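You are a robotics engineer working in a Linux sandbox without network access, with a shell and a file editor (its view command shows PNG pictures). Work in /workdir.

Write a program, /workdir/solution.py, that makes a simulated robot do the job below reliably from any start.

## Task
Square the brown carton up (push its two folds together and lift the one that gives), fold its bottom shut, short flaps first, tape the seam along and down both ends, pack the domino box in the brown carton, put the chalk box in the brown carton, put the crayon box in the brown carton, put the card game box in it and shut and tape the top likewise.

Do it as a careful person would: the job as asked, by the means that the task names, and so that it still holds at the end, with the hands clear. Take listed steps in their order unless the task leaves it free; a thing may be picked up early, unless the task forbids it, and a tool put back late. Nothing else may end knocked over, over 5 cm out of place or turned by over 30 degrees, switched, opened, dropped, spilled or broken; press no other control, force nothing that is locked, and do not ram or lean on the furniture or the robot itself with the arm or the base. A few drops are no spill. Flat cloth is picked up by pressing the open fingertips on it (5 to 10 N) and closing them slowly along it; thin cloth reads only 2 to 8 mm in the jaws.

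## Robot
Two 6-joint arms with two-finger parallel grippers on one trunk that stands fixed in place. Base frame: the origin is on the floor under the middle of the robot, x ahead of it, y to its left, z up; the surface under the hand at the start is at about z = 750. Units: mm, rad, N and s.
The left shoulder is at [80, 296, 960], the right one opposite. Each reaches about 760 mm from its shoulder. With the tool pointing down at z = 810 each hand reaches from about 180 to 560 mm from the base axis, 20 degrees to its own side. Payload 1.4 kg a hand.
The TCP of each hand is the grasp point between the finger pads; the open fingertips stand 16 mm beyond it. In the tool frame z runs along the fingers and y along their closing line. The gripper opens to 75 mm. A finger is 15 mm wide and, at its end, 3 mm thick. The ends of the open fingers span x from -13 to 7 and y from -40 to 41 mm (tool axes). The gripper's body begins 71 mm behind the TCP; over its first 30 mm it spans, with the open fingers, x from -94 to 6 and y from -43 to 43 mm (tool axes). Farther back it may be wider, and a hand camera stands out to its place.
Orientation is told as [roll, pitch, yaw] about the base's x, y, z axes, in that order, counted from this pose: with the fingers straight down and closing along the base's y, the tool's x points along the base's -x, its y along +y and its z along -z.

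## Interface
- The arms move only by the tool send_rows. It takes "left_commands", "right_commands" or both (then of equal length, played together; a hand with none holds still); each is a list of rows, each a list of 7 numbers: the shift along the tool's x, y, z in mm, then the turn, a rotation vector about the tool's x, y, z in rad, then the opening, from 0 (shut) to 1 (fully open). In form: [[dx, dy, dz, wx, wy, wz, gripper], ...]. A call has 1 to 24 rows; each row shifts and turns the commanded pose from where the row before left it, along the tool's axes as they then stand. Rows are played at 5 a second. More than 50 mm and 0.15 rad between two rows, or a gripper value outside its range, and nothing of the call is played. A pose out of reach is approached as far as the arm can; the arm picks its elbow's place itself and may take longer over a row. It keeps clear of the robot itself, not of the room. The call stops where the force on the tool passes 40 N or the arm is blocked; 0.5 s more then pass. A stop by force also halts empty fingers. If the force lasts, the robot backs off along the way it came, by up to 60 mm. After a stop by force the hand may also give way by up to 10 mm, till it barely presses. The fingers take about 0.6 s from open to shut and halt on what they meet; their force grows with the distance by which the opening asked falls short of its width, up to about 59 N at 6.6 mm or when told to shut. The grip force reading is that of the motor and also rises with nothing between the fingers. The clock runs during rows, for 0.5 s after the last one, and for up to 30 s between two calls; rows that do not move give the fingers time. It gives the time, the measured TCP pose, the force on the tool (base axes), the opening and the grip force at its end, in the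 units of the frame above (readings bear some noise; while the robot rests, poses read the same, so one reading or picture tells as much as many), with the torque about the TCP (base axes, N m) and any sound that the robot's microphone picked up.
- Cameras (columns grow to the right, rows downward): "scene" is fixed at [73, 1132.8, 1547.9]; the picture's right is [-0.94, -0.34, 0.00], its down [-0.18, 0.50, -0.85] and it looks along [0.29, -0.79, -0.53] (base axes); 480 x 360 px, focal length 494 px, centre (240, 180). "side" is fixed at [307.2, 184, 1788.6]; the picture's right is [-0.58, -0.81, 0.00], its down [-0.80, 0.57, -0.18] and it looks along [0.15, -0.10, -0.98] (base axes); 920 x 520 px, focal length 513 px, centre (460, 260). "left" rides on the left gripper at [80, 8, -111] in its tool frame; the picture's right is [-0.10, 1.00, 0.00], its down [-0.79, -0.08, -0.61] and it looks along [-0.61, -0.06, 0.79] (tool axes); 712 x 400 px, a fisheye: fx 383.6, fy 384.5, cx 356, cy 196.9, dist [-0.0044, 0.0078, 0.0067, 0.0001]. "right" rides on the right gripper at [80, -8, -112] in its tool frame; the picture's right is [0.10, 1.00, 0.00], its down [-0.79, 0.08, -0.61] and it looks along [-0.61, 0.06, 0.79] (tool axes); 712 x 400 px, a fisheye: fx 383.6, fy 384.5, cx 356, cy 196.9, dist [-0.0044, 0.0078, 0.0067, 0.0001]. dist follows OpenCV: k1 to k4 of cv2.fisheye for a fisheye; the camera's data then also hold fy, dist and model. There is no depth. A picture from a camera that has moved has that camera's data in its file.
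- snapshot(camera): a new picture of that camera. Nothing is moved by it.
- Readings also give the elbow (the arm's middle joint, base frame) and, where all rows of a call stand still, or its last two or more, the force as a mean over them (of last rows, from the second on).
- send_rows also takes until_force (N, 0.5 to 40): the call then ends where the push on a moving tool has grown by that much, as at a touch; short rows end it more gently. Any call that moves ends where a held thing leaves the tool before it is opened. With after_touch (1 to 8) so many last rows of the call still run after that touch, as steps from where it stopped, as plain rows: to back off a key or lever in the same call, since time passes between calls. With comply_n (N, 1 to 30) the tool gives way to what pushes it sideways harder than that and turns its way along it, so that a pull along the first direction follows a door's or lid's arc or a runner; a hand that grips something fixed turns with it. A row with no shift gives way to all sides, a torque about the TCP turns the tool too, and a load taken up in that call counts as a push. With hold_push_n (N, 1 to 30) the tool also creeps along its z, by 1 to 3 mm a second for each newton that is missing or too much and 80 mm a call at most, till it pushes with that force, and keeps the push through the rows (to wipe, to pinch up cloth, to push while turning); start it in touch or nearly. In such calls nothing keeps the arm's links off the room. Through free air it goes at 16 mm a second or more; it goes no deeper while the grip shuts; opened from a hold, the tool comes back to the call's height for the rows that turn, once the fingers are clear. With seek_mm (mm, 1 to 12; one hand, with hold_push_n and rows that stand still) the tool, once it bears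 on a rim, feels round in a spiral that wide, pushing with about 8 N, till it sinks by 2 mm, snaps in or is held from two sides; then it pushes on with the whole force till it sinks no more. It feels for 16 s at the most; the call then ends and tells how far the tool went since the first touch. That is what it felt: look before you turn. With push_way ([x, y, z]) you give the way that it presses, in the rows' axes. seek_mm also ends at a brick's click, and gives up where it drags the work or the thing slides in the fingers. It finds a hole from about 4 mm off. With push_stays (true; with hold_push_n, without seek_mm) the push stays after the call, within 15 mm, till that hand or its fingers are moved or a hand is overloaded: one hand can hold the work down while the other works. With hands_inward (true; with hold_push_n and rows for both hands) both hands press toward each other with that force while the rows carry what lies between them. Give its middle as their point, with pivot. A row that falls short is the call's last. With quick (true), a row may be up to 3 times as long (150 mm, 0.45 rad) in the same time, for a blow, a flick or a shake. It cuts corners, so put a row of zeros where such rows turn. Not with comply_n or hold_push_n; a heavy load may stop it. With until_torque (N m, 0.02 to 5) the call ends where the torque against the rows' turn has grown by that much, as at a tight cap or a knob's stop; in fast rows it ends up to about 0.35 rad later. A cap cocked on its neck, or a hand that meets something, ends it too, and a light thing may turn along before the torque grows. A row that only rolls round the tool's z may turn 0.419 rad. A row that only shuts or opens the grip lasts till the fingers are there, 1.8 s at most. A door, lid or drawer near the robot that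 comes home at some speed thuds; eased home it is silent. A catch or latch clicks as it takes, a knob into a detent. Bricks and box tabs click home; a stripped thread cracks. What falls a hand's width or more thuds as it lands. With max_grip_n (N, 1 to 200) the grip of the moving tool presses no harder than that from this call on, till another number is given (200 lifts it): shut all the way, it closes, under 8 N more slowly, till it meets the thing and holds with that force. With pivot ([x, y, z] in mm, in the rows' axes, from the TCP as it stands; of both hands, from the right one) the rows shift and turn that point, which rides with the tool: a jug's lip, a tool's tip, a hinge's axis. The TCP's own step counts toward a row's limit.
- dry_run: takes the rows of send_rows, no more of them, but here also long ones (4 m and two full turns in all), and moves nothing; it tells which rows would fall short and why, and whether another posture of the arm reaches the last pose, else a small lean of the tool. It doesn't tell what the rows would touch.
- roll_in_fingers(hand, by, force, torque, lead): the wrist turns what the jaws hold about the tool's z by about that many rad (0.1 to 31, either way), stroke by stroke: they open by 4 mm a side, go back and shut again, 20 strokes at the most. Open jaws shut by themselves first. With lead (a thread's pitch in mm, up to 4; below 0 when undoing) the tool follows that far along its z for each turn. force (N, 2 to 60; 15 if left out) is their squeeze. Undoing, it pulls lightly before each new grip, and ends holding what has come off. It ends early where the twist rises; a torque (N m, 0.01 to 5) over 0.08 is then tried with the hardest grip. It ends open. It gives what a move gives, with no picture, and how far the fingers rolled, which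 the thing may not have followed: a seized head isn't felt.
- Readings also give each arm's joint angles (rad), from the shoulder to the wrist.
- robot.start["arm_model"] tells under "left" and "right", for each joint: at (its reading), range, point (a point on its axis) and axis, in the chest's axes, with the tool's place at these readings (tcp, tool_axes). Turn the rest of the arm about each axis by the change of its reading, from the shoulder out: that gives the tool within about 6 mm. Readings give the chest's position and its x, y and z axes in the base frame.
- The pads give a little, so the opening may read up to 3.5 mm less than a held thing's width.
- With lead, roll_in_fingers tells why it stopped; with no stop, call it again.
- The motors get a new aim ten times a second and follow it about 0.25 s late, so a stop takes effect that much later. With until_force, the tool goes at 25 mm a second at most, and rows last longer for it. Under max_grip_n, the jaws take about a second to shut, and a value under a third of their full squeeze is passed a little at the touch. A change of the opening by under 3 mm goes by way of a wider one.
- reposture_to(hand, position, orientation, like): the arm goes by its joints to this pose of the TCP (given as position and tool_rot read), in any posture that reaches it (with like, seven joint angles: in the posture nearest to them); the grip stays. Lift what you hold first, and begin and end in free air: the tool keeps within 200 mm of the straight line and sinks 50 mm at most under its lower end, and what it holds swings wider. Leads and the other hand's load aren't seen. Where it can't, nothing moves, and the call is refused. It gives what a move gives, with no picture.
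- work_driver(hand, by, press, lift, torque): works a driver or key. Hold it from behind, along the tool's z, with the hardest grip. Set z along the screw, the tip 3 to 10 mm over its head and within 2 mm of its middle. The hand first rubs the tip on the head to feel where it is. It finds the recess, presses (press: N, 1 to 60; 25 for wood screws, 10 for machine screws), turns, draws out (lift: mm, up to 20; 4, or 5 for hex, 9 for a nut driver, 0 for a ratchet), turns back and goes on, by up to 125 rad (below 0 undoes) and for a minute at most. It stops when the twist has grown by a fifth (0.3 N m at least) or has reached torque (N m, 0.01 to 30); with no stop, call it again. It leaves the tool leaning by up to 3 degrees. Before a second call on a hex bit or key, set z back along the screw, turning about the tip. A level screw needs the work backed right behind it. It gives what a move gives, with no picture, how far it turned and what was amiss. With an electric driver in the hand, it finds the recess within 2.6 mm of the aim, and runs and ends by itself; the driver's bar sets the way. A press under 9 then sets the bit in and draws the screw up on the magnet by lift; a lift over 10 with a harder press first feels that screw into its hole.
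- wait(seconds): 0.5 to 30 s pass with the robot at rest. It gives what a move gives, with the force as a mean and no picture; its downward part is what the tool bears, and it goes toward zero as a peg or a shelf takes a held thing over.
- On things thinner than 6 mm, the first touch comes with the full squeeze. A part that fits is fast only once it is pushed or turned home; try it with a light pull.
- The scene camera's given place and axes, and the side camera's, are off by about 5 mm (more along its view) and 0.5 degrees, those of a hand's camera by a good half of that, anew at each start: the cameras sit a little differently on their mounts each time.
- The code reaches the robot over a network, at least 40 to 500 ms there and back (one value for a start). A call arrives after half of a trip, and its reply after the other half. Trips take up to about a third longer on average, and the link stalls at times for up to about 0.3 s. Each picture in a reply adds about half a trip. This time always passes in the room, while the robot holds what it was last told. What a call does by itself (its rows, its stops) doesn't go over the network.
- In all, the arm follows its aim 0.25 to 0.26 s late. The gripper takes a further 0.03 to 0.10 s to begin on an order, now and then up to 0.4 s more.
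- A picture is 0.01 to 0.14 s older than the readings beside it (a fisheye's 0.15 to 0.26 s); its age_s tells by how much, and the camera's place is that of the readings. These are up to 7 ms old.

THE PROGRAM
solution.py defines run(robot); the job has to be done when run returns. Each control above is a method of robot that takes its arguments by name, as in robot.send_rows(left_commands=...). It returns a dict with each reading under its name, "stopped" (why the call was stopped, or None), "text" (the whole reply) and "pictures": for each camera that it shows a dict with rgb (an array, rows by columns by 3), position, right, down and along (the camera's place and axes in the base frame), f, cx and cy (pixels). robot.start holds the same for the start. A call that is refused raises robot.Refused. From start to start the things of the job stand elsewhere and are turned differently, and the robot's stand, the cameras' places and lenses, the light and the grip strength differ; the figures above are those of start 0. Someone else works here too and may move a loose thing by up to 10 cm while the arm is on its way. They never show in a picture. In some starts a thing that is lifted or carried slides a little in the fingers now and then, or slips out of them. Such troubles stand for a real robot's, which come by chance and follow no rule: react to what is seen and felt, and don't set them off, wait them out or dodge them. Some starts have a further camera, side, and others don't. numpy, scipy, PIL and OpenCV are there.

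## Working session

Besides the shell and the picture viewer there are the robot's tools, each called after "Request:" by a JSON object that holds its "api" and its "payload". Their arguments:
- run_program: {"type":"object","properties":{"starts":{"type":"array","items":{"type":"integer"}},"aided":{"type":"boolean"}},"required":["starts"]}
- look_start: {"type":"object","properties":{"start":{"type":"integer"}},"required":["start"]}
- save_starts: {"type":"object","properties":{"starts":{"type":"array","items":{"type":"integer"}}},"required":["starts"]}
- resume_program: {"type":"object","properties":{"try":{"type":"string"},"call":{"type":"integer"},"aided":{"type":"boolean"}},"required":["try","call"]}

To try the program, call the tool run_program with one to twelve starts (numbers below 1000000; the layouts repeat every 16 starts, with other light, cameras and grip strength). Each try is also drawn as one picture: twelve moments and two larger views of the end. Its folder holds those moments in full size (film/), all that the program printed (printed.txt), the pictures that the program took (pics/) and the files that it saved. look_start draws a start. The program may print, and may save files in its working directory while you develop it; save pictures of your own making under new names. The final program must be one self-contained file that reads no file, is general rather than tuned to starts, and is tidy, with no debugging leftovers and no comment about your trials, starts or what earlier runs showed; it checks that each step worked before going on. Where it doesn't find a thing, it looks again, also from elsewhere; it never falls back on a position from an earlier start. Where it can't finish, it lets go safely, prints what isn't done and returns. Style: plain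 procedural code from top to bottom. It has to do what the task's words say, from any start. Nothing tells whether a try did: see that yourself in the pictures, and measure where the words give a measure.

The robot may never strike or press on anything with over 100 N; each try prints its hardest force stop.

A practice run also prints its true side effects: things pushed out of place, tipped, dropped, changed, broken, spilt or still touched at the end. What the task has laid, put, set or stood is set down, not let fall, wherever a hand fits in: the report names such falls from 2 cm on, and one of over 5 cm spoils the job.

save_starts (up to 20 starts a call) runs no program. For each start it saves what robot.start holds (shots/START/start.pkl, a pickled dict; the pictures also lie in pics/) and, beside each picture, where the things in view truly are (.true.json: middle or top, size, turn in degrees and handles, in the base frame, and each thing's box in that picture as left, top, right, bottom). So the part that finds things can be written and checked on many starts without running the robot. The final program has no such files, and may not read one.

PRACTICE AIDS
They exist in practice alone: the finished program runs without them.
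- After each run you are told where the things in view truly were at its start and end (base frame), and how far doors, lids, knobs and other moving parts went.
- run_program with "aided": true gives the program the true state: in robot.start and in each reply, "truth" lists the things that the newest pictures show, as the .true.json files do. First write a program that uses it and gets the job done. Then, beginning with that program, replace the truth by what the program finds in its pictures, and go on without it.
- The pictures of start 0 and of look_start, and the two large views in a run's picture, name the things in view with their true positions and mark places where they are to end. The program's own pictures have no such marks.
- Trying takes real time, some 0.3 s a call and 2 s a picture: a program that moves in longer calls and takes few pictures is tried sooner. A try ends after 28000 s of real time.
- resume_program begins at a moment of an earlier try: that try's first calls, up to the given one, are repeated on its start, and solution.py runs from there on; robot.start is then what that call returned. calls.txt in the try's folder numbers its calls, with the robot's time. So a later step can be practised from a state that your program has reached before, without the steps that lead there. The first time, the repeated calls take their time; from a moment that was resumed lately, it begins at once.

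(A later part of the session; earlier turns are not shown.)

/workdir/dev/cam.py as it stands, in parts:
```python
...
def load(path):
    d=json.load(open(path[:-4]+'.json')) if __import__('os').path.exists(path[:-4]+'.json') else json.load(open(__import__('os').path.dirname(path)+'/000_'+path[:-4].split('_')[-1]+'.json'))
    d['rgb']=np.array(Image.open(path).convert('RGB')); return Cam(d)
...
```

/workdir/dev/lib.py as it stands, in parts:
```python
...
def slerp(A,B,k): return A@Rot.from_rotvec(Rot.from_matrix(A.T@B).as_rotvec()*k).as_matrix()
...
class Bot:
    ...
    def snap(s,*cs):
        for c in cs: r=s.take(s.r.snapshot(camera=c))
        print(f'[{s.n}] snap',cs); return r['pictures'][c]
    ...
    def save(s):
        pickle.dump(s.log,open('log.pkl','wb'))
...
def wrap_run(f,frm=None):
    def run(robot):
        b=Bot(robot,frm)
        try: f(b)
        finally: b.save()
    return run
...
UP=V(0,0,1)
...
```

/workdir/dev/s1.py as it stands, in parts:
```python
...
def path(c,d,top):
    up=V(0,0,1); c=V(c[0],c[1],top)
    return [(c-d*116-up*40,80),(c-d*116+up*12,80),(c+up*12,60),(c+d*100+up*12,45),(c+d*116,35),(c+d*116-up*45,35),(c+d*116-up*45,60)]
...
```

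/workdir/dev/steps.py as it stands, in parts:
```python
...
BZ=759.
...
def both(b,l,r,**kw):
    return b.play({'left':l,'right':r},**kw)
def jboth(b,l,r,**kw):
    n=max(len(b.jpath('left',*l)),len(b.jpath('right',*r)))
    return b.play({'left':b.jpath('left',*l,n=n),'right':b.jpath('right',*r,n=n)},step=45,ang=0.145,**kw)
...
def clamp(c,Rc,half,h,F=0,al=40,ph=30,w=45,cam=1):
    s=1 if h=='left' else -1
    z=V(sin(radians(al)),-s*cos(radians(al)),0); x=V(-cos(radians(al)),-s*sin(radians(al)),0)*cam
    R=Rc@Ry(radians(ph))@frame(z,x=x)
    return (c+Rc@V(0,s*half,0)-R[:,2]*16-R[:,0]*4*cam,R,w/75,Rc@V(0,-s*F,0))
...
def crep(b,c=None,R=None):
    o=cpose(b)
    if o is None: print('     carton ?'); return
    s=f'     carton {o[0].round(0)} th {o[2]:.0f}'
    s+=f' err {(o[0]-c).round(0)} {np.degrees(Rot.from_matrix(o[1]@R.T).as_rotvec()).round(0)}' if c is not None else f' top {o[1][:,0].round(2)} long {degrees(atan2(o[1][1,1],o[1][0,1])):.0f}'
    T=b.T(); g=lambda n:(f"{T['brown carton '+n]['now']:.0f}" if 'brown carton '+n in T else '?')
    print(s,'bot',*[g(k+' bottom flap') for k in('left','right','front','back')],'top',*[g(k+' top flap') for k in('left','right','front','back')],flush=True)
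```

```bash
cd /workdir; cat dev/steps.py; cat solution.py; cat dev/fake.py; cat dev/fk.sh; cat dev/cam.py; cat dev/last.sh dev/p.sh
```

```text
from lib import *
BZ=759.
def flat_pose(b):
    t=b.truth['brown carton inside']; Rc=Rz(radians(t['yaw']+90)); c=np.array(t['top'])+Rc@V(45,-70,0); c[2]=BZ
    return c,Rc
def both(b,l,r,**kw):
    return b.play({'left':l,'right':r},**kw)
def jboth(b,l,r,**kw):
    n=max(len(b.jpath('left',*l)),len(b.jpath('right',*r)))
    return b.play({'left':b.jpath('left',*l,n=n),'right':b.jpath('right',*r,n=n)},step=45,ang=0.145,**kw)
def arc(t): return V(0,-140*cos(radians(t)),140*sin(radians(t)))
def open_up(b,c,Rc,shift,push=30,lt=39,rt=6):
    ey=Rc[:,1]; A=c+ey*170; B=c-ey*30
    Rl=Rc@frame((0,-sin(radians(lt)),-cos(radians(lt))),x=(-1,0,0))
    Rr=lambda k:Rc@frame((0.05+0.35*k,np.tan(radians(rt)),-1),x=(-1,0,0))
    L=lambda p,F=Z:(tip(Rl,p),Rl,0,Rc@np.array(F,float)); Rt=lambda p,k=0,F=Z:(tip(Rr(k),p),Rr(k),0,Rc@np.array(F,float))
    C=B+Rc@arc(0)
    jboth(b,L(A+ey*18+UP*70)[:3],Rt(C-ey*18+UP*70)[:3],quiet=True)
    both(b,[L(A+ey*18+UP*12)],[Rt(C-ey*18+UP*12)],step=20,quiet=True)
    both(b,[L(A+ey*18-UP*4)],[Rt(C-ey*18-UP*3)],step=4,quiet=True)
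    both(b,[L(A+ey*2+UP*3,(0,-3,-2))],[Rt(C-ey*2+UP*4,0,(0,3,0))],step=6,hold=1)
    pl=b.pose('left')[0]-L(A+UP*3)[0]; pr=b.pose('right')[0]-Rt(C+UP*4)[0]
    A=A+ey*(pl@ey); B=B+ey*(pr@ey); C=B+Rc@arc(0)
    both(b,[L(A+UP*3,(0,-push,-2))],[Rt(C+UP*4,0,(0,push,0))],step=12,hold=1); b.state()
    l=[];r=[]
    for th,f in ((3,push),(9,push),(15,min(push,22)),(22,min(push,16)),(30,11),(45,7),(60,5),(75,4),(90,3)):
        d=unit(V(0,200,0)-arc(th)); s=ey*shift*max(0,th-22)/68
        l.append(L(A+s+UP*3,(0,-f*d[1],-2))); r.append(Rt(B+s+Rc@arc(th)+UP*(4-th/8),min(1,th/70),f*d))
        if th in(3,9,22,90):
            both(b,l,r,step=8 if th<10 else 14,hold=1,quiet=th!=9); b.state(); l=[];r=[]
    A=A+s;B=B+s
    both(b,[L(A+UP*3,(0,0,-2))]*4,[Rt(B+Rc@arc(th)-UP*8-ey*e,1) for th,e in((70,0),(50,5),(35,15),(25,30))],step=16,hold=1,quiet=True); b.state()
    b.mem.update(A=A,B=B,Rc=Rc)
def over_fold(b,most):
    A,B,Rc=b.mem['A'],b.mem['B'],b.mem['Rc']; ey=Rc[:,1]
    R=Rc@frame((0.25,0.58,-1),x=(-1,0,0)); w=40
    def Rt(th,F=Z,up=0,back=0):
        lead=B+Rc@arc(th)+UP*(7+up)+ey*(36-back)
        return (tip(R,lead-R[:,1]*(w/2+1.5)),R,w/75,Rc@np.array(F,float))
    pl,Rl=b.des['left'][:2]; L=lambda f,out=0:(pl+ey*out+UP*out*0.8,Rl,0,Rc@V(0,-f,-2*(out==0)))
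    th0=b.T()['brown carton left wall']['now']
    b.play({'right':[(b.des['right'][0]+UP*70,),Rt(th0,up=40,back=15)]},quiet=True)
    b.play({'right':[Rt(th0,up=3,back=15),Rt(th0,up=3)]},step=12,hold=1); b.state()
    both(b,[L(2),L(3),L(3)],[Rt((th0+80)/2,(0,2,0),2),Rt(80,(0,3,-1)),Rt(95,(0,3,-6))],step=12,hold=1); b.state()
    both(b,[L(0,90)],[Rt(95,(0,2,-6))],step=20,hold=1); b.state()
    for m in most:
        b.play({'right':[Rt(th,(0,1.5,-6)) for th in np.linspace(100,m,4)]},step=12,hold=1); b.state()
        b.play({'right':[Rt(th,(0,0,-f)) for th,f in ((m-15,5),((m+90)/2,4),(95,3))]+[Rt(85,up=8,back=12),Rt(70,up=25,back=25)]},step=12,hold=2); b.state()
        if m!=most[-1]:
            b.play({'right':[Rt(80,up=8,back=25),Rt(80,(0,2,-5),back=10),Rt(95,(0,3,-7))]},step=12,hold=1); b.state()
def clamp(c,Rc,half,h,F=0,al=40,ph=30,w=45,cam=1):
    s=1 if h=='left' else -1
    z=V(sin(radians(al)),-s*cos(radians(al)),0); x=V(-cos(radians(al)),-s*sin(radians(al)),0)*cam
    R=Rc@Ry(radians(ph))@frame(z,x=x)
    return (c+Rc@V(0,s*half,0)-R[:,2]*16-R[:,0]*4*cam,R,w/75,Rc@V(0,-s*F,0))
def tip_over(b,c,Rc,size,hold,to,F=6):
    """c centre, size (along x, y, z) as it stands, hold: grip point from the centre; to: (x,y) of the centre after"""
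    half=size[1]/2
    def P(c,R,out=0,F=0,up=0): return [clamp(c+R@hold+UP*up,R,half+out,h,F) for h in BASE]
    def mv(way,**kw): return both(b,[w[0] for w in way],[w[1] for w in way],**kw)
    jboth(b,*[w[:3] for w in P(c,Rc,45,up=50)],quiet=True)
    mv([P(c,Rc,20)],step=20,quiet=True)
    mv([P(c,Rc,0,1),P(c,Rc,0,F)],step=6,hold=1); b.state()
    way=[]
    for k in np.linspace(0,1,11):
        R=slerp(Rc,np.eye(3),k)@Ry(k*pi/2); cc=c+(V(*to,0)-c)*k; cc[2]=BZ+12+np.abs(R[2])@size/2
        way.append(P(cc,R,0,F))
    mv(way[:6],step=25,hold=1,quiet=True); b.state()
    mv(way[6:],step=25,hold=1); b.state()
    cc=cc-UP*14
    mv([P(cc,R,0,F),P(cc,R,0,1)],step=5,hold=1); b.state()
    mv([P(cc,R,40)],step=12,hold=1,quiet=True); b.state()
    mv([P(cc,R,90,up=40)],quiet=True)
def parts(b):
    for k,t in b.T().items():
        if k.startswith('brown carton') and ('wall' in k or k in('brown carton','brown carton inside')): print('      ',k[12:],t.get('centre'),t.get('top'),t.get('yaw'),t.get('tilt'))
def cpose(b):
    """true centre and axes (bottom->top, right->left, front->back) of the carton"""
    T=b.T(); g=lambda n:np.array(T['brown carton '+n]['centre']) if 'brown carton '+n in T else None
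    P=[];Q=[]; w=[T['brown carton '+k]['now'] for k in('left wall','right wall') if 'brown carton '+k in T]+[180-T['brown carton back wall']['now'] for _ in[0] if 'brown carton back wall' in T]
    if not w: return None
    th=radians(w[0]); e=V(0,-cos(th),sin(th))
    M={'left wall':V(0,101.7,0),'right wall':V(0,-101.7,0),'back wall':e*70+UP*1.7}
    for k,p in list(M.items())+[('front wall',-e*70-UP*1.7)]:
        if k in M and g(k) is not None: P.append(p);Q.append(g(k))
        for end,s in(('bottom',-1),('top',1)):
            n=k[:-4]+end+' flap'
            if g(n) is not None:
                a=radians(T['brown carton '+n]['now']); nrm={'l':-np.cross(V(1,0,0),-e),'r':np.cross(V(1,0,0),-e),'b':-UP,'f':UP}[k[0]]
                P.append(p+V(s*((47 if k[0] in 'lr' else 50.5)+35.5*cos(a)),0,0)+nrm*35.5*sin(a));Q.append(g(n))
    if 'brown carton' in T: P.append(-e*70-UP*1.7);Q.append(np.array(T['brown carton']['centre']))
    P=np.array(P);Q=np.array(Q)
    if len(P)<3: return None
    R=Rot.align_vectors(Q-Q.mean(0),P-P.mean(0))[0].as_matrix()
    return Q.mean(0)-R@P.mean(0),R,w[0]
def crep(b,c=None,R=None):
    o=cpose(b)
    if o is None: print('     carton ?'); return
    s=f'     carton {o[0].round(0)} th {o[2]:.0f}'
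    s+=f' err {(o[0]-c).round(0)} {np.degrees(Rot.from_matrix(o[1]@R.T).as_rotvec()).round(0)}' if c is not None else f' top {o[1][:,0].round(2)} long {degrees(atan2(o[1][1,1],o[1][0,1])):.0f}'
    T=b.T(); g=lambda n:(f"{T['brown carton '+n]['now']:.0f}" if 'brown carton '+n in T else '?')
    print(s,'bot',*[g(k+' bottom flap') for k in('left','right','front','back')],'top',*[g(k+' top flap') for k in('left','right','front','back')],flush=True)
import sys; sys.path.insert(0,'/workdir/dev')
from steps import *
def main(b):
    c,Rc,size,hold,to,F=V(391,5,832),np.eye(3),V(241,207,147),V(20,0,20),(380,0),6
    half=size[1]/2
    def P(c,R,out=0,F=0,up=0): return [clamp(c+R@hold+UP*up,R,half+out,h,F) for h in BASE]
    def mv(way,**kw): return both(b,[w[0] for w in way],[w[1] for w in way],**kw)
    crep(b,c,Rc)
    for k in np.linspace(0,1,9):
        R=slerp(Rc,np.eye(3),k)@Ry(k*pi/2); cc=c+(V(*to,0)-c)*k; cc[2]=BZ+12+np.abs(R[2])@size/2
        mv([P(cc,R,0,F)],step=25,hold=1); crep(b,cc,R)
        if k in(0.5,0.75): b.snap('scene')
run=wrap_run(main,('020_start14',24))
"""dry run of solution.py against an ideal robot, from a logged state"""
import sys,pickle,runpy,os
sys.path.insert(0,'/workdir/dev')
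from kin import *
class Fake:
    def __init__(s,start,cmd=None):
        s.start=start; s.P={h:(np.array(start[h+'_position']),rpy(*start[h+'_tool_rot'])) for h in BASE} if cmd is None else dict(cmd); s.t=0
    def rep(s):
        r=dict(s.start); r['stopped']=None; r['text']=''; r['clock']=round(s.t,1)
        for h in BASE:
            p,R=s.P[h]; r[h+'_position']=list(p); r[h+'_tool_rot']=list(Rot.from_matrix(R@R0.T).as_euler('xyz')); t,m=ik(h,p,R)
            if t is not None: r[h+'_joint angles']=theirs(h,t)
        r['pictures']={c:{} for c in('left','right','scene','side')}
        return r
    def send_rows(s,left_commands=None,right_commands=None,**k):
        for h,rows in(('left',left_commands),('right',right_commands)):
            for w in rows or []:
                p,R=s.P[h]; s.P[h]=(p+R@w[:3],R@Rot.from_rotvec(w[3:6]).as_matrix())
                assert np.linalg.norm(w[:3])<=50 and np.linalg.norm(w[3:6])<=0.15,w
                m=ik(h,*s.P[h])[1]
                if m<0: print('FAKE out of reach',h,round(m,2),s.P[h][0].round(0))
        s.t+=0.7+0.2*len(left_commands or right_commands); return s.rep()
    def snapshot(s,camera): return s.rep()
    def wait(s,seconds): return s.rep()
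if __name__=='__main__':
    os.makedirs('/tmp/fk',exist_ok=True); os.chdir('/tmp/fk')
    if len(sys.argv)>2:
        e=[x for x in pickle.load(open(f'/workdir/runs/{sys.argv[1]}/log.pkl','rb')) if x['n']<=int(sys.argv[2]) and 'left_position' in x][-1]; r=Fake(e,e['cmd'])
    else:
        import json,glob
        st=pickle.load(open(f'/workdir/shots/{sys.argv[1]}/start.pkl','rb')); st['truth']=[t for f in glob.glob(f'/workdir/shots/{sys.argv[1]}/pics/*.true.json') for t in json.load(open(f))['things']]; r=Fake(st)
    runpy.run_path('/workdir/solution.py')['run'](r); print('time',r.t)
#!/bin/bash
python3 /workdir/dev/fake.py "$@" 2>&1 | grep -E "FAKE|Error|Exception|^time|steps.py" | head -20
from kin import *
import cv2, json
from PIL import Image
class Cam:
    def __init__(s,d):
        s.p=np.array(d['position'],float); M=np.column_stack([d['right'],d['down'],d['along']]).astype(float)
        u,_,v=np.linalg.svd(M); s.R=u@v
        s.f=d['f']; s.fy=d.get('fy',d['f']); s.c=V(d['cx'],d['cy']); s.k=np.array(d['dist']) if d.get('model')=='fisheye' else None
        s.rgb=d.get('rgb')
    def proj(s,P):
        Q=(np.atleast_2d(P)-s.p)@s.R
        if s.k is None: xy=Q[:,:2]/Q[:,2:3]
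        else:
            r=np.hypot(Q[:,0],Q[:,1])+1e-9; t=np.arctan2(r,Q[:,2]); t2=t*t
            xy=Q[:,:2]*(t*(1+t2*(s.k[0]+t2*(s.k[1]+t2*(s.k[2]+t2*s.k[3]))))/r)[:,None]
        return xy*[s.f,s.fy]+s.c-0.5
    def ray(s,uv):
        xy=(np.atleast_2d(uv)+0.5-s.c)/[s.f,s.fy]
        if s.k is None: d=np.column_stack([xy,np.ones(len(xy))])
        else:
            r=np.hypot(*xy.T)+1e-9; t=r.copy()
            for _ in range(8):
                t2=t*t; t=r/(1+t2*(s.k[0]+t2*(s.k[1]+t2*(s.k[2]+t2*s.k[3]))))
            d=np.column_stack([xy*(np.sin(t)/r)[:,None],np.cos(t)])
        d=d@s.R.T
        return d/np.linalg.norm(d,axis=1,keepdims=True)
    def hit(s,uv,z):
        d=s.ray(uv); return s.p+d*((z-s.p[2])/d[:,2])[:,None]
def load(path):
    d=json.load(open(path[:-4]+'.json')) if __import__('os').path.exists(path[:-4]+'.json') else json.load(open(__import__('os').path.dirname(path)+'/000_'+path[:-4].split('_')[-1]+'.json'))
    d['rgb']=np.array(Image.open(path).convert('RGB')); return Cam(d)
def box_edges(c,size,yaw):
    R=Rz(radians(yaw)); P=np.array([[x,y,z] for x in(-.5,.5) for y in(-.5,.5) for z in(-.5,.5)])*size@R.T+c
    return [(P[i],P[j]) for i in range(8) for j in range(i) if bin(i^j).count('1')==1]
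def draw(img,cam,edges,col=(255,0,255),S=1):
    for a,b in edges:
        uv=(cam.proj(np.linspace(a,b,20))+0.5)*S-0.5
        if np.abs(uv).max()<5000: cv2.polylines(img,[np.round(uv*16).astype(np.int32)],False,col,1,cv2.LINE_AA,4)
def ortho(cam,z,x0,x1,y0,y1,res=1.0):
    xs=np.arange(x1,x0,-res); ys=np.arange(y1,y0,-res)
    X,Y=np.meshgrid(xs,ys,indexing='ij'); uv=cam.proj(np.column_stack([X.ravel(),Y.ravel(),np.full(X.size,z)])).reshape(*X.shape,2).astype(np.float32)
    return cv2.remap(cam.rgb,uv[...,0],uv[...,1],cv2.INTER_CUBIC)
#!/bin/bash
# prints the newest run folder
ls -d /workdir/runs/* | sort | tail -${1:-1} | head -1
#!/bin/bash
cut -c1-${2:-190} $(/workdir/dev/last.sh ${1:-1})/printed.txt | head -c ${3:-6000}
```

View /workdir/start0/pics/000_side.png

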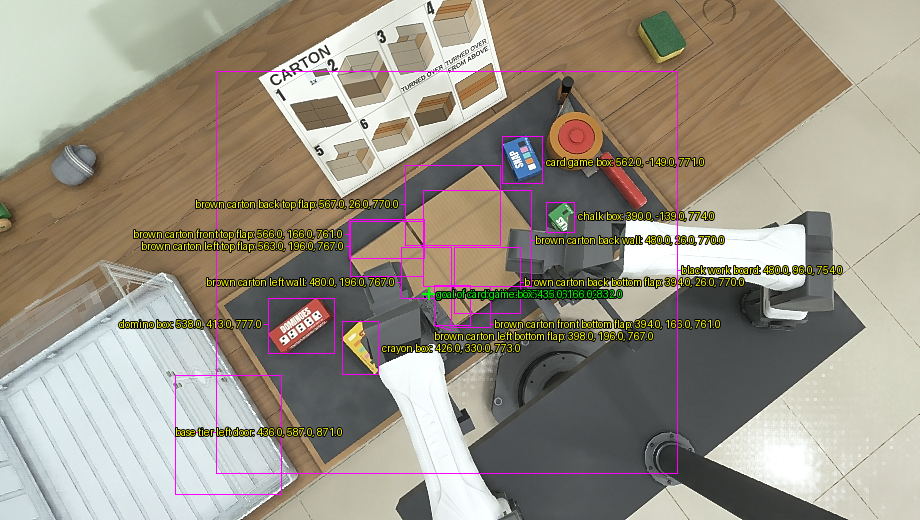

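```bash
cd /workdir; ls runs; ls runs/021_start14 runs/021_start14/pics runs/021_start14/film; python3 - <<'E'
import json
d=json.load(open('shots/14/pics/000_side.true.json'))
for t in d['things']:
    print({k:v for k,v in t.items() if k not in('box',)})
print([k for k in d])
E
```

```text
002_start0
003_start10
004_start14
005_start14
006_start14
007_start14
008_start14
008_start3
009_start3
010_start3
011_start3
012_start14
013_start14
014_start14
015_start14
016_start14
017_start14
018_start14
019_start14
020_start14
021_start14
runs/021_start14:
calls.txt
film
film.png
log.pkl
pics
printed.txt
solution.py

runs/021_start14/film:
00_48s.png
01_48s.png
02_54s.png
03_54s.png
04_59s.png
05_59s.png
06_62s.png
07_62s.png
08_64s.png
09_64s.png
10_67s.png
11_67s.png

runs/021_start14/pics:
041_scene.json
041_scene.png
044_scene.json
044_scene.png
{'name': 'domino box', 'centre': [502.0, 206.0, 777.0], 'size': [115.0, 46.0, 36.0], 'yaw': 116.0, 'tilt': 0, 'foot_top_z': [759.0, 795.0]}
{'name': 'brown carton inside', 'top': [345.0, 30.0, 832.0], 'size': [188.0, 128.0], 'yaw': -90.0}
{'name': 'chalk box', 'centre': [300.0, -275.0, 774.0], 'size': [85.0, 45.0, 30.0], 'yaw': 2.0, 'tilt': 0, 'foot_top_z': [759.0, 789.0]}
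{'name': 'crayon box', 'centre': [313.0, 296.0, 773.0], 'size': [95.0, 50.0, 28.0], 'yaw': -127.0, 'tilt': 0, 'foot_top_z': [759.0, 787.0]}
{'name': 'card game box', 'centre': [499.0, -278.0, 771.0], 'size': [82.0, 54.0, 24.0], 'yaw': -105.0, 'tilt': 0, 'foot_top_z': [759.0, 783.0]}
{'name': 'brown carton back bottom flap', 'centre': [304.0, -110.0, 770.0], 'handles': [[276.0, -142.0, 770.0]], 'moves': 'turns', 'axis': [0.0, -1.0, 0.0], 'pivot': [339.0, -110.0, 770.0], 'now': 0.0, 'shut_open': [90.0, 0.0]}
{'name': 'brown carton left bottom flap', 'centre': [308.0, 60.0, 767.0], 'handles': [[280.0, 38.0, 768.0]], 'moves': 'turns', 'axis': [0.0, -1.0, 0.03], 'pivot': [343.0, 60.0, 767.0], 'now': 0.0, 'shut_open': [90.0, 0.0]}
{'name': 'brown carton back wall', 'centre': [390.0, -110.0, 770.0], 'moves': 'turns', 'axis': [-1.0, 0.0, 0.0], 'pivot': [390.0, -210.0, 768.0], 'now': 178.0, 'shut_open': [90.0, 0.0]}
{'name': 'brown carton left wall', 'centre': [390.0, 60.0, 767.0], 'moves': 'turns', 'axis': [-1.0, 0.0, 0.0], 'pivot': [390.0, -10.0, 768.0], 'now': 2.0, 'shut_open': [90.0, 0.0]}
{'name': 'brown carton front bottom flap', 'centre': [304.0, 30.0, 761.0], 'handles': [[276.0, 62.0, 761.0]], 'moves': 'turns', 'axis': [0.0, 1.0, 0.0], 'pivot': [339.0, 30.0, 761.0], 'now': 0.0, 'shut_open': [90.0, 0.0]}
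{'name': 'black work board', 'centre': [390.0, -40.0, 754.0], 'size': [880.0, 400.0, 9.0], 'yaw': -90.0, 'tilt': 0, 'foot_top_z': [750.0, 759.0]}
{'name': 'brown carton back top flap', 'centre': [476.0, -110.0, 770.0], 'handles': [[504.0, -110.0, 770.0]], 'moves': 'turns', 'axis': [0.0, 1.0, 0.0], 'pivot': [441.0, -110.0, 770.0], 'now': 0.0, 'shut_open': [90.0, 0.0]}
{'name': 'brown carton left top flap', 'centre': [472.0, 60.0, 767.0], 'handles': [[500.0, 60.0, 767.0]], 'moves': 'turns', 'axis': [0.0, 1.0, -0.03], 'pivot': [437.0, 60.0, 767.0], 'now': 0.0, 'shut_open': [90.0, 0.0]}
{'name': 'brown carton front top flap', 'centre': [476.0, 30.0, 761.0], 'handles': [[504.0, 30.0, 761.0]], 'moves': 'turns', 'axis': [0.0, -1.0, 0.0], 'pivot': [441.0, 30.0, 761.0], 'now': 0.0, 'shut_open': [90.0, 0.0]}
{'name': 'base tier left door', 'centre': [368.0, 434.0, 871.0], 'handles': [[461.0, 434.0, 871.0]], 'moves': 'turns', 'axis': [0.0, 0.0, -1.0], 'pivot': [264.0, 432.0, 790.0], 'now': 0.0, 'shut_open': [0.0, 150.0]}
{'name': 'red tape gun', 'centre': [398.0, -400.0, 788.0], 'size': [307.0, 125.0, 58.0], 'yaw': 0.0, 'tilt': 0, 'foot_top_z': [759.0, 817.0], 'handles': [[305.0, -417.0, 788.0]]}
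['time_s', 'things']
```

View /workdir/runs/021_start14/film.png

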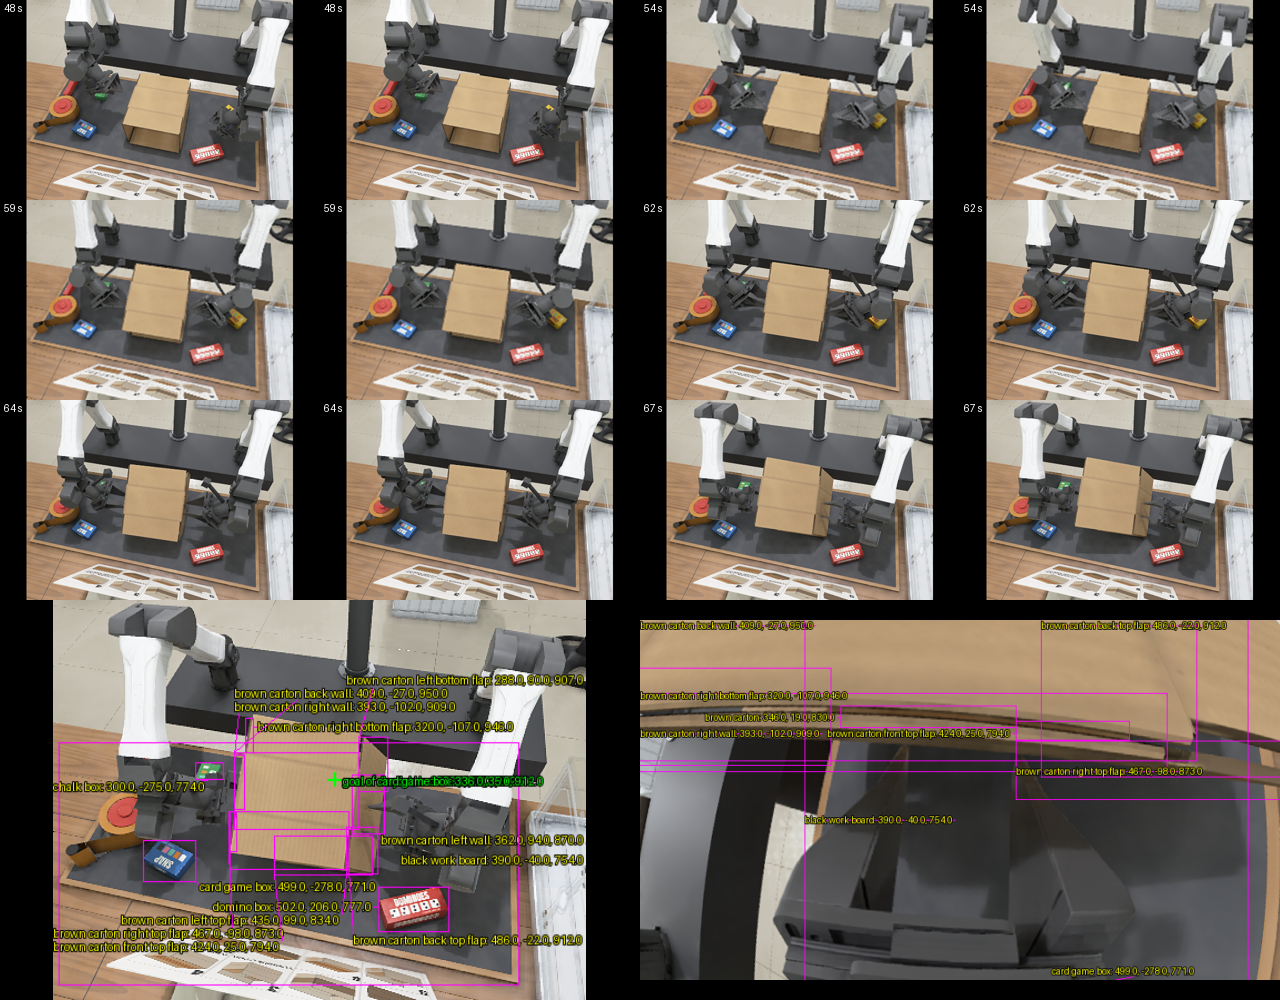

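```bash
cd /workdir; ls v | head -80; python3 - <<'E'
from PIL import Image
im=Image.open('shots/0/pics/000_side.png').crop((250,0,520,200)).resize((1080,800),Image.LANCZOS); im.save('v/card.png')
E
```

```text
a.png
b.png
c.png
scene.png
side0.png
side1.png
```

View /workdir/v/card.png

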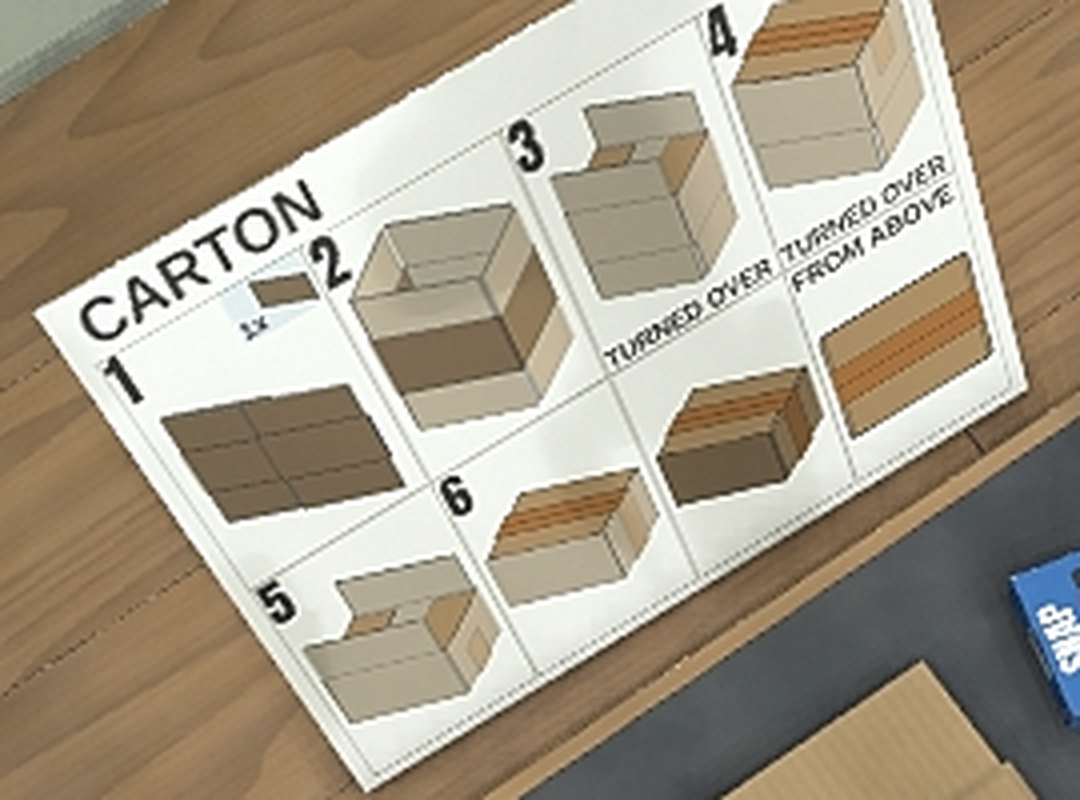

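```bash
cd /workdir; cat > solution.py <<'E'
import sys; sys.path.insert(0,'/workdir/dev')
from steps import *
def main(b):
    c,Rc,size,hold,to,F=V(391,5,832),np.eye(3),V(241,207,147),V(-15,0,0),(390,0),6
    half=size[1]/2
    def P(c,R,out=0,F=0,up=0): return [clamp(c+R@hold+UP*up,R,half+out,h,F,w=70 if h=='left' else 0) for h in BASE]
    def mv(way,**kw): return both(b,[w[0] for w in way],[w[1] for w in way],**kw)
    jboth(b,*[w[:3] for w in P(c,Rc,45,up=60)],quiet=True)
    mv([P(c,Rc,20)],step=20,quiet=True)
    mv([P(c,Rc,0,1),P(c,Rc,0,F)],step=6,hold=1); crep(b,c,Rc)
    for k in np.linspace(0,1,7)[1:]:
        R=slerp(Rc,np.eye(3),k)@Ry(k*pi/2); cc=c+(V(*to,0)-c)*k; cc[2]=BZ+12+np.abs(R[2])@size/2
        mv([P(cc,R,0,F)],step=20,hold=1); crep(b,cc,R)
    cc=cc-UP*14
    mv([P(cc,R,0,F),P(cc,R,0,1)],step=5,hold=1); crep(b,cc,R)
    mv([P(cc,R,40)],step=12,hold=1,quiet=True); crep(b,cc,R)
    mv([P(cc,R,90,up=40)],quiet=True)
    b.snap('scene'); crep(b)
run=wrap_run(main,('019_start14',21))
E
dev/fk.sh 019_start14 21
```

```text
  File "/workdir/dev/steps.py", line 7, in both
    if mg<0.0: raise Exception(f'unreachable {h} {tag} {mg:.2f}')
Exception: unreachable left  -0.06
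```

```bash
cd /workdir/dev; cat > s4.py <<'E'
from steps import *
size=V(241,207,147); half=size[1]/2
for cx in (391,440,490):
  for cam in (1,-1):
    for hx in (0,-15):
      print('cx',cx,'cam',cam,'hx',hx)
      for ph in (15,30,45):
        row=[]
        for al in (25,35,45,55):
            ms=[]
            for k in np.linspace(0,1,7):
                R=Ry(k*pi/2); cc=V(cx+(390-cx)*k,0,0); cc[2]=BZ+(12 if k else 0)+np.abs(R[2])@size/2
                ms.append(min(ik('left',*clamp(cc+R@V(hx,0,0),R,half+o,'left',al=al,ph=ph,cam=cam)[:2])[1] for o in ((0,20) if k in(0,1) else (0,))))
            row.append(f'{ms[0]:5.2f}/{min(ms[1:-1]):5.2f}/{ms[-1]:5.2f}')
        print('   ph',ph,' | '.join(row))
E
python3 s4.py
```

```text
cx 391 cam 1 hx 0
   ph 15 -0.07/ 0.40/ 0.39 | -0.18/ 0.38/ 0.39 | -0.29/ 0.32/ 0.36 | -0.39/ 0.24/ 0.31
   ph 30  0.29/ 0.39/ 0.37 |  0.23/ 0.38/ 0.30 |  0.19/ 0.34/ 0.22 |  0.18/ 0.29/ 0.13
   ph 45  0.38/ 0.39/ 0.11 |  0.41/ 0.33/ 0.02 |  0.37/ 0.22/-0.08 |  0.32/ 0.11/-0.19
cx 391 cam 1 hx -15
   ph 15 -0.13/ 0.40/ 0.39 | -0.25/ 0.36/ 0.39 | -0.37/ 0.26/ 0.36 | -0.48/ 0.19/ 0.31
   ph 30  0.23/ 0.39/ 0.33 |  0.17/ 0.38/ 0.25 |  0.12/ 0.34/ 0.17 |  0.11/ 0.28/ 0.08
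   ph 45  0.38/ 0.39/ 0.07 |  0.40/ 0.29/-0.02 |  0.36/ 0.18/-0.12 |  0.29/ 0.08/-0.23
cx 391 cam -1 hx 0
   ph 15 -0.42/ 0.26/ 0.39 | -0.50/ 0.20/ 0.53 | -0.54/ 0.18/ 0.46 | -0.49/ 0.20/ 0.38
   ph 30  0.04/ 0.37/ 0.26 |  0.06/ 0.34/ 0.19 |  0.11/ 0.35/ 0.10 |  0.15/ 0.35/ 0.01
   ph 45  0.36/ 0.34/-0.07 |  0.30/ 0.22/-0.16 |  0.28/ 0.10/-0.28 |  0.30/-0.02/-0.42
cx 391 cam -1 hx -15
   ph 15 -0.50/ 0.20/ 0.39 | -0.60/ 0.14/ 0.48 | -0.64/ 0.13/ 0.41 | -0.58/ 0.16/ 0.32
   ph 30 -0.03/ 0.31/ 0.22 | -0.02/ 0.29/ 0.14 |  0.04/ 0.30/ 0.05 |  0.10/ 0.31/-0.04
   ph 45  0.29/ 0.30/-0.11 |  0.24/ 0.18/-0.21 |  0.22/ 0.06/-0.33 |  0.25/-0.06/-0.48
cx 440 cam 1 hx 0
   ph 15  0.12/ 0.40/ 0.39 |  0.03/ 0.39/ 0.39 | -0.06/ 0.35/ 0.36 | -0.14/ 0.30/ 0.31
   ph 30  0.38/ 0.39/ 0.37 |  0.42/ 0.39/ 0.30 |  0.38/ 0.35/ 0.22 |  0.36/ 0.30/ 0.13
   ph 45  0.38/ 0.39/ 0.11 |  0.42/ 0.31/ 0.02 |  0.39/ 0.20/-0.08 |  0.35/ 0.09/-0.19
cx 440 cam 1 hx -15
   ph 15  0.06/ 0.40/ 0.39 | -0.03/ 0.39/ 0.39 | -0.13/ 0.35/ 0.36 | -0.21/ 0.30/ 0.31
   ph 30  0.38/ 0.39/ 0.33 |  0.36/ 0.39/ 0.25 |  0.32/ 0.35/ 0.17 |  0.31/ 0.30/ 0.08
   ph 45  0.38/ 0.39/ 0.07 |  0.42/ 0.27/-0.02 |  0.38/ 0.16/-0.12 |  0.34/ 0.05/-0.23
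cx 440 cam -1 hx 0
   ph 15 -0.17/ 0.42/ 0.39 | -0.23/ 0.36/ 0.53 | -0.26/ 0.33/ 0.46 | -0.24/ 0.34/ 0.38
   ph 30  0.25/ 0.39/ 0.26 |  0.26/ 0.50/ 0.19 |  0.30/ 0.44/ 0.10 |  0.33/ 0.33/ 0.01
   ph 45  0.47/ 0.31/-0.07 |  0.50/ 0.19/-0.16 |  0.47/ 0.07/-0.28 |  0.48/-0.06/-0.42
cx 440 cam -1 hx -15
   ph 15 -0.24/ 0.36/ 0.39 | -0.30/ 0.30/ 0.48 | -0.34/ 0.28/ 0.41 | -0.31/ 0.30/ 0.32
   ph 30  0.19/ 0.39/ 0.22 |  0.20/ 0.45/ 0.14 |  0.25/ 0.40/ 0.05 |  0.27/ 0.29/-0.04
   ph 45  0.48/ 0.28/-0.11 |  0.44/ 0.15/-0.21 |  0.41/ 0.03/-0.33 |  0.42/-0.09/-0.48
cx 490 cam 1 hx 0
   ph 15  0.30/ 0.40/ 0.39 |  0.21/ 0.39/ 0.39 |  0.13/ 0.35/ 0.36 |  0.06/ 0.30/ 0.31
   ph 30  0.38/ 0.39/ 0.37 |  0.45/ 0.39/ 0.30 |  0.43/ 0.36/ 0.22 |  0.40/ 0.31/ 0.13
   ph 45  0.39/ 0.39/ 0.11 |  0.43/ 0.28/ 0.02 |  0.40/ 0.17/-0.08 |  0.37/ 0.06/-0.19
cx 490 cam 1 hx -15
   ph 15  0.25/ 0.40/ 0.39 |  0.16/ 0.39/ 0.39 |  0.07/ 0.35/ 0.36 |  0.00/ 0.30/ 0.31
   ph 30  0.38/ 0.39/ 0.33 |  0.44/ 0.39/ 0.25 |  0.42/ 0.36/ 0.17 |  0.39/ 0.31/ 0.08
   ph 45  0.39/ 0.36/ 0.07 |  0.43/ 0.25/-0.02 |  0.40/ 0.14/-0.12 |  0.36/ 0.03/-0.23
cx 490 cam -1 hx 0
   ph 15  0.03/ 0.42/ 0.39 | -0.01/ 0.53/ 0.53 | -0.05/ 0.49/ 0.46 | -0.04/ 0.50/ 0.38
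   ph 30  0.43/ 0.39/ 0.26 |  0.43/ 0.52/ 0.19 |  0.45/ 0.42/ 0.10 |  0.50/ 0.31/ 0.01
   ph 45  0.46/ 0.28/-0.07 |  0.65/ 0.16/-0.16 |  0.69/ 0.03/-0.28 |  0.69/-0.10/-0.42
cx 490 cam -1 hx -15
   ph 15 -0.02/ 0.42/ 0.39 | -0.07/ 0.47/ 0.48 | -0.11/ 0.44/ 0.41 | -0.10/ 0.44/ 0.32
   ph 30  0.38/ 0.39/ 0.22 |  0.38/ 0.48/ 0.14 |  0.41/ 0.37/ 0.05 |  0.46/ 0.27/-0.04
   ph 45  0.46/ 0.25/-0.11 |  0.65/ 0.12/-0.21 |  0.62/-0.00/-0.33 |  0.62/-0.13/-0.48
```

```bash
cd /workdir; sed -i "s/h,F,w=70 if/h,F,al=33,w=70 if/; s/P(cc,R,90,up=40)/P(cc,R,70,up=0)/; s/P(c,Rc,45,up=60)/P(c,Rc,45,up=40)/" solution.py; dev/fk.sh 019_start14 21
```

```text
time 20.999999999999996
```

Request:
{"api": "resume_program", "payload": {"try": "019_start14", "call": 21, "aided": true}}

```text
start 14: the program ran to its end; ended at 68 s after 13 calls; force stops 0; side effects: none; picture: runs/022_start14/film.png
truly, at the start (base frame, mm): domino box middle [502.0, 206.0, 777.0], turned 116.0 degrees; brown carton inside top [345.0, 30.0, 832.0], turned -90.0 degrees; chalk box middle [300.0, -275.0, 774.0], turned 2.0 degrees; crayon box middle [313.0, 296.0, 773.0], turned -127.0 degrees; card game box middle [499.0, -278.0, 771.0], turned -105.0 degrees; brown carton back bottom flap middle [304.0, -110.0, 770.0], turned to 0.0 degrees (shut 90.0, open 0.0); brown carton left bottom flap middle [308.0, 60.0, 767.0], turned to 0.0 degrees (shut 90.0, open 0.0); brown carton back wall middle [390.0, -110.0, 770.0], turned to 178.0 degrees (shut 90.0, open 0.0); brown carton left wall middle [390.0, 60.0, 767.0], turned to 2.0 degrees (shut 90.0, open 0.0); brown carton front bottom flap middle [304.0, 30.0, 761.0], turned to 0.0 degrees (shut 90.0, open 0.0); black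 work board middle [390.0, -40.0, 754.0], turned -90.0 degrees; brown carton back top flap middle [476.0, -110.0, 770.0], turned to 0.0 degrees (shut 90.0, open 0.0); brown carton left top flap middle [472.0, 60.0, 767.0], turned to 0.0 degrees (shut 90.0, open 0.0); brown carton front top flap middle [476.0, 30.0, 761.0], turned to 0.0 degrees (shut 90.0, open 0.0); base tier left door middle [368.0, 434.0, 871.0], turned to 0.0 degrees (shut 0.0, open 150.0); red tape gun middle [398.0, -400.0, 788.0], turned 0.0 degrees
truly, at the end (base frame, mm): brown carton middle [383.0, 4.0, 880.0], turned -85.0 degrees; domino box middle [502.0, 206.0, 777.0], turned 116.0 degrees; brown carton inside top [455.0, 10.0, 925.0], turned -85.0 degrees; chalk box middle [300.0, -275.0, 774.0], turned 2.0 degrees; crayon box middle [313.0, 296.0, 773.0], turned -127.0 degrees; card game box middle [499.0, -278.0, 771.0], turned -105.0 degrees; brown carton left wall middle [447.0, 105.0, 880.0], turned to 84.4 degrees (shut 90.0, open 0.0); brown carton right wall middle [464.0, -98.0, 880.0], turned to 84.4 degrees (shut 90.0, open 0.0); brown carton left bottom flap middle [447.0, 105.0, 963.0], turned to 0.0 degrees (shut 90.0, open 0.0); brown carton right bottom flap middle [464.0, -98.0, 963.0], turned to -0.0 degrees (shut 90.0, open 0.0); brown carton left top flap middle [447.0, 104.0, 798.0], turned to 1.3 degrees (shut 90.0, open 0.0); brown carton right top flap middle [464.0, -98.0, 798.0], turned to -0.0 degrees (shut 90.0, open 0.0); brown carton front bottom flap middle [383.0, 4.0, 967.0], turned to 0.1 degrees (shut 90.0, open 0.0); black work board middle [390.0, -40.0, 754.0], turned -90.0 degrees; brown carton front top flap middle [384.0, 4.0, 794.0], turned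 to 1.3 degrees (shut 90.0, open 0.0); brown carton back wall middle [527.0, 3.0, 880.0], turned to 95.6 degrees (shut 90.0, open 0.0)
truly, parts that move: brown carton back bottom flap turns from 90 (shut) to 0 (open) degrees: 0 at the start, 0 to 0 on the way, 0 at the end; brown carton left bottom flap turns from 90 (shut) to 0 (open) degrees: 0 at the start, 0 to 0 on the way, 0 at the end; brown carton back wall turns from 90 (shut) to 0 (open) degrees: 178 at the start, 90.7 to 178 on the way, 95.6 at the end; brown carton left wall turns from 90 (shut) to 0 (open) degrees: 2 at the start, 2 to 89.3 on the way, 84.4 at the end; brown carton front bottom flap turns from 90 (shut) to 0 (open) degrees: 0 at the start, 0 to 0.1 on the way, 0.1 at the end; brown carton back top flap turns from 90 (shut) to 0 (open) degrees: 0 at the start, 0 to 0 on the way, 0 at the end; brown carton left top flap turns from 90 (shut) to 0 (open) degrees: 0 at the start, 0 to 1.3 on the way, 1.3 at the end; brown carton front top flap turns from 90 (shut) to 0 (open) degrees: 0 at the start, 0 to 2.8 on the way, 1.3 at the end
[24 t=55.8]  l p=(369,125,836) d=(-3,1,2) dr=(-0,-0,-1) F=(1.7,-8.9,-0.7) w=70.1 | r p=(374,-116,836) d=(3,-1,1) dr=(0,-1,0) F=(0.2,6.6,-0.4) w=0.0 
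     carton [393.   6. 833.] th 89 err [2. 1. 1.] [ 0. -0.  1.] bot 0 -0 0 0 top 1 -0 0 ?
[25 t=57.1]  l p=(367,123,876) d=(-6,-0,-5) dr=(-0,1,-1) F=(1.1,-6.4,0.5) w=70.2 | r p=(377,-117,877) d=(4,-2,-4) dr=(-1,-0,-1) F=(-1.1,5.6,0.8) w=0.0 
     carton [391.   4. 865.] th 86 err [-0. -0. -8.] [-2.  0.  3.] bot 0 -0 0 0 top 1 -0 ? ?
[26 t=58.5]  l p=(371,122,904) d=(-4,-0,-3) dr=(0,-0,-1) F=(0.9,-6.5,0.4) w=70.2 | r p=(380,-118,901) d=(5,-2,-6) dr=(-2,-0,-1) F=(-1.4,4.9,1.9) w=0.0 
     carton [390.   3. 885.] th 85 err [ -0.   0. -10.] [-2. -1.  4.] bot 0 -0 0 0 top 1 -0 ? ?
[27 t=59.9]  l p=(374,122,921) d=(-5,0,-3) dr=(1,-0,-0) F=(0.8,-6.3,0.4) w=70.2 | r p=(382,-118,919) d=(3,-1,-5) dr=(-2,-1,-0) F=(-1.0,5.5,1.5) w=0.0 
     carton [388.   2. 899.] th 84 err [-2. -0. -9.] [-3. -3.  4.] bot 0 -0 0 0 top 1 -0 ? 0
[28 t=61.3]  l p=(380,121,930) d=(-2,0,-0) dr=(0,-1,-1) F=(1.0,-6.9,-0.1) w=70.2 | r p=(386,-119,924) d=(3,-2,-6) dr=(-2,-1,-0) F=(-1.3,5.5,1.8) w=0.0 
     carton [388.   1. 904.] th 84 err [-2. -1. -8.] [-2. -4.  5.] bot 0 -0 0 0 top 1 -0 ? 0
[29 t=62.7]  l p=(386,120,928) d=(-1,-0,2) dr=(-0,-1,-0) F=(-0.1,-6.2,-0.3) w=70.2 | r p=(390,-121,921) d=(2,-3,-5) dr=(-2,-1,0) F=(-0.5,6.8,1.3) w=0.0 
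     carton [390.  -0. 902.] th 84 err [ 0. -1. -5.] [ -1. -10.   5.] bot 0 -0 0 0 top 1 -0 ? 0
[30 t=64.1]  l p=(396,118,920) d=(3,-1,8) dr=(-1,-2,0) F=(-0.2,-6.3,-1.5) w=70.2 | r p=(394,-123,909) d=(2,-4,-2) dr=(-1,-1,0) F=(-0.6,7.9,0.8) w=0.0 
     carton [395.  -2. 894.] th 84 err [ 5. -2.  3.] [  1. -19.   4.] bot 0 -0 0 0 top 1 -0 ? 0
[31 t=65.8]  l p=(395,120,906) d=(2,1,9) dr=(-1,-0,1) F=(0.7,-3.2,-2.6) w=70.8 | r p=(395,-122,900) d=(3,-3,3) dr=(-0,-0,-0) F=(0.4,3.6,-1.1) w=0.0 
     carton [404.  -1. 896.] th 85 err [14. -1. 18.] [  1. -17.   5.] bot 0 -0 0 0 top 1 -0 3 ?
     carton [455.   3. 880.] th 84 err [65.  3.  3.] [-0.  0.  5.] bot 0 -0 0 ? top 1 -0 1 ?
[34] snap ('scene',)
     carton [455.   3. 880.] th 84 top [-0. -0. -1.] long 95 bot 0 -0 0 ? top 1 -0 1 ?
```

```bash
cd /workdir; sed -i "s/BZ+12+np/BZ+32+np/; s/cc=cc-UP\*14/cc=cc-UP*34/; s/for k in np.linspace(0,1,7)\[1:\]/for k in np.linspace(0,1,7)/" solution.py; dev/fk.sh 019_start14 21
```

```text
time 23.099999999999998
```

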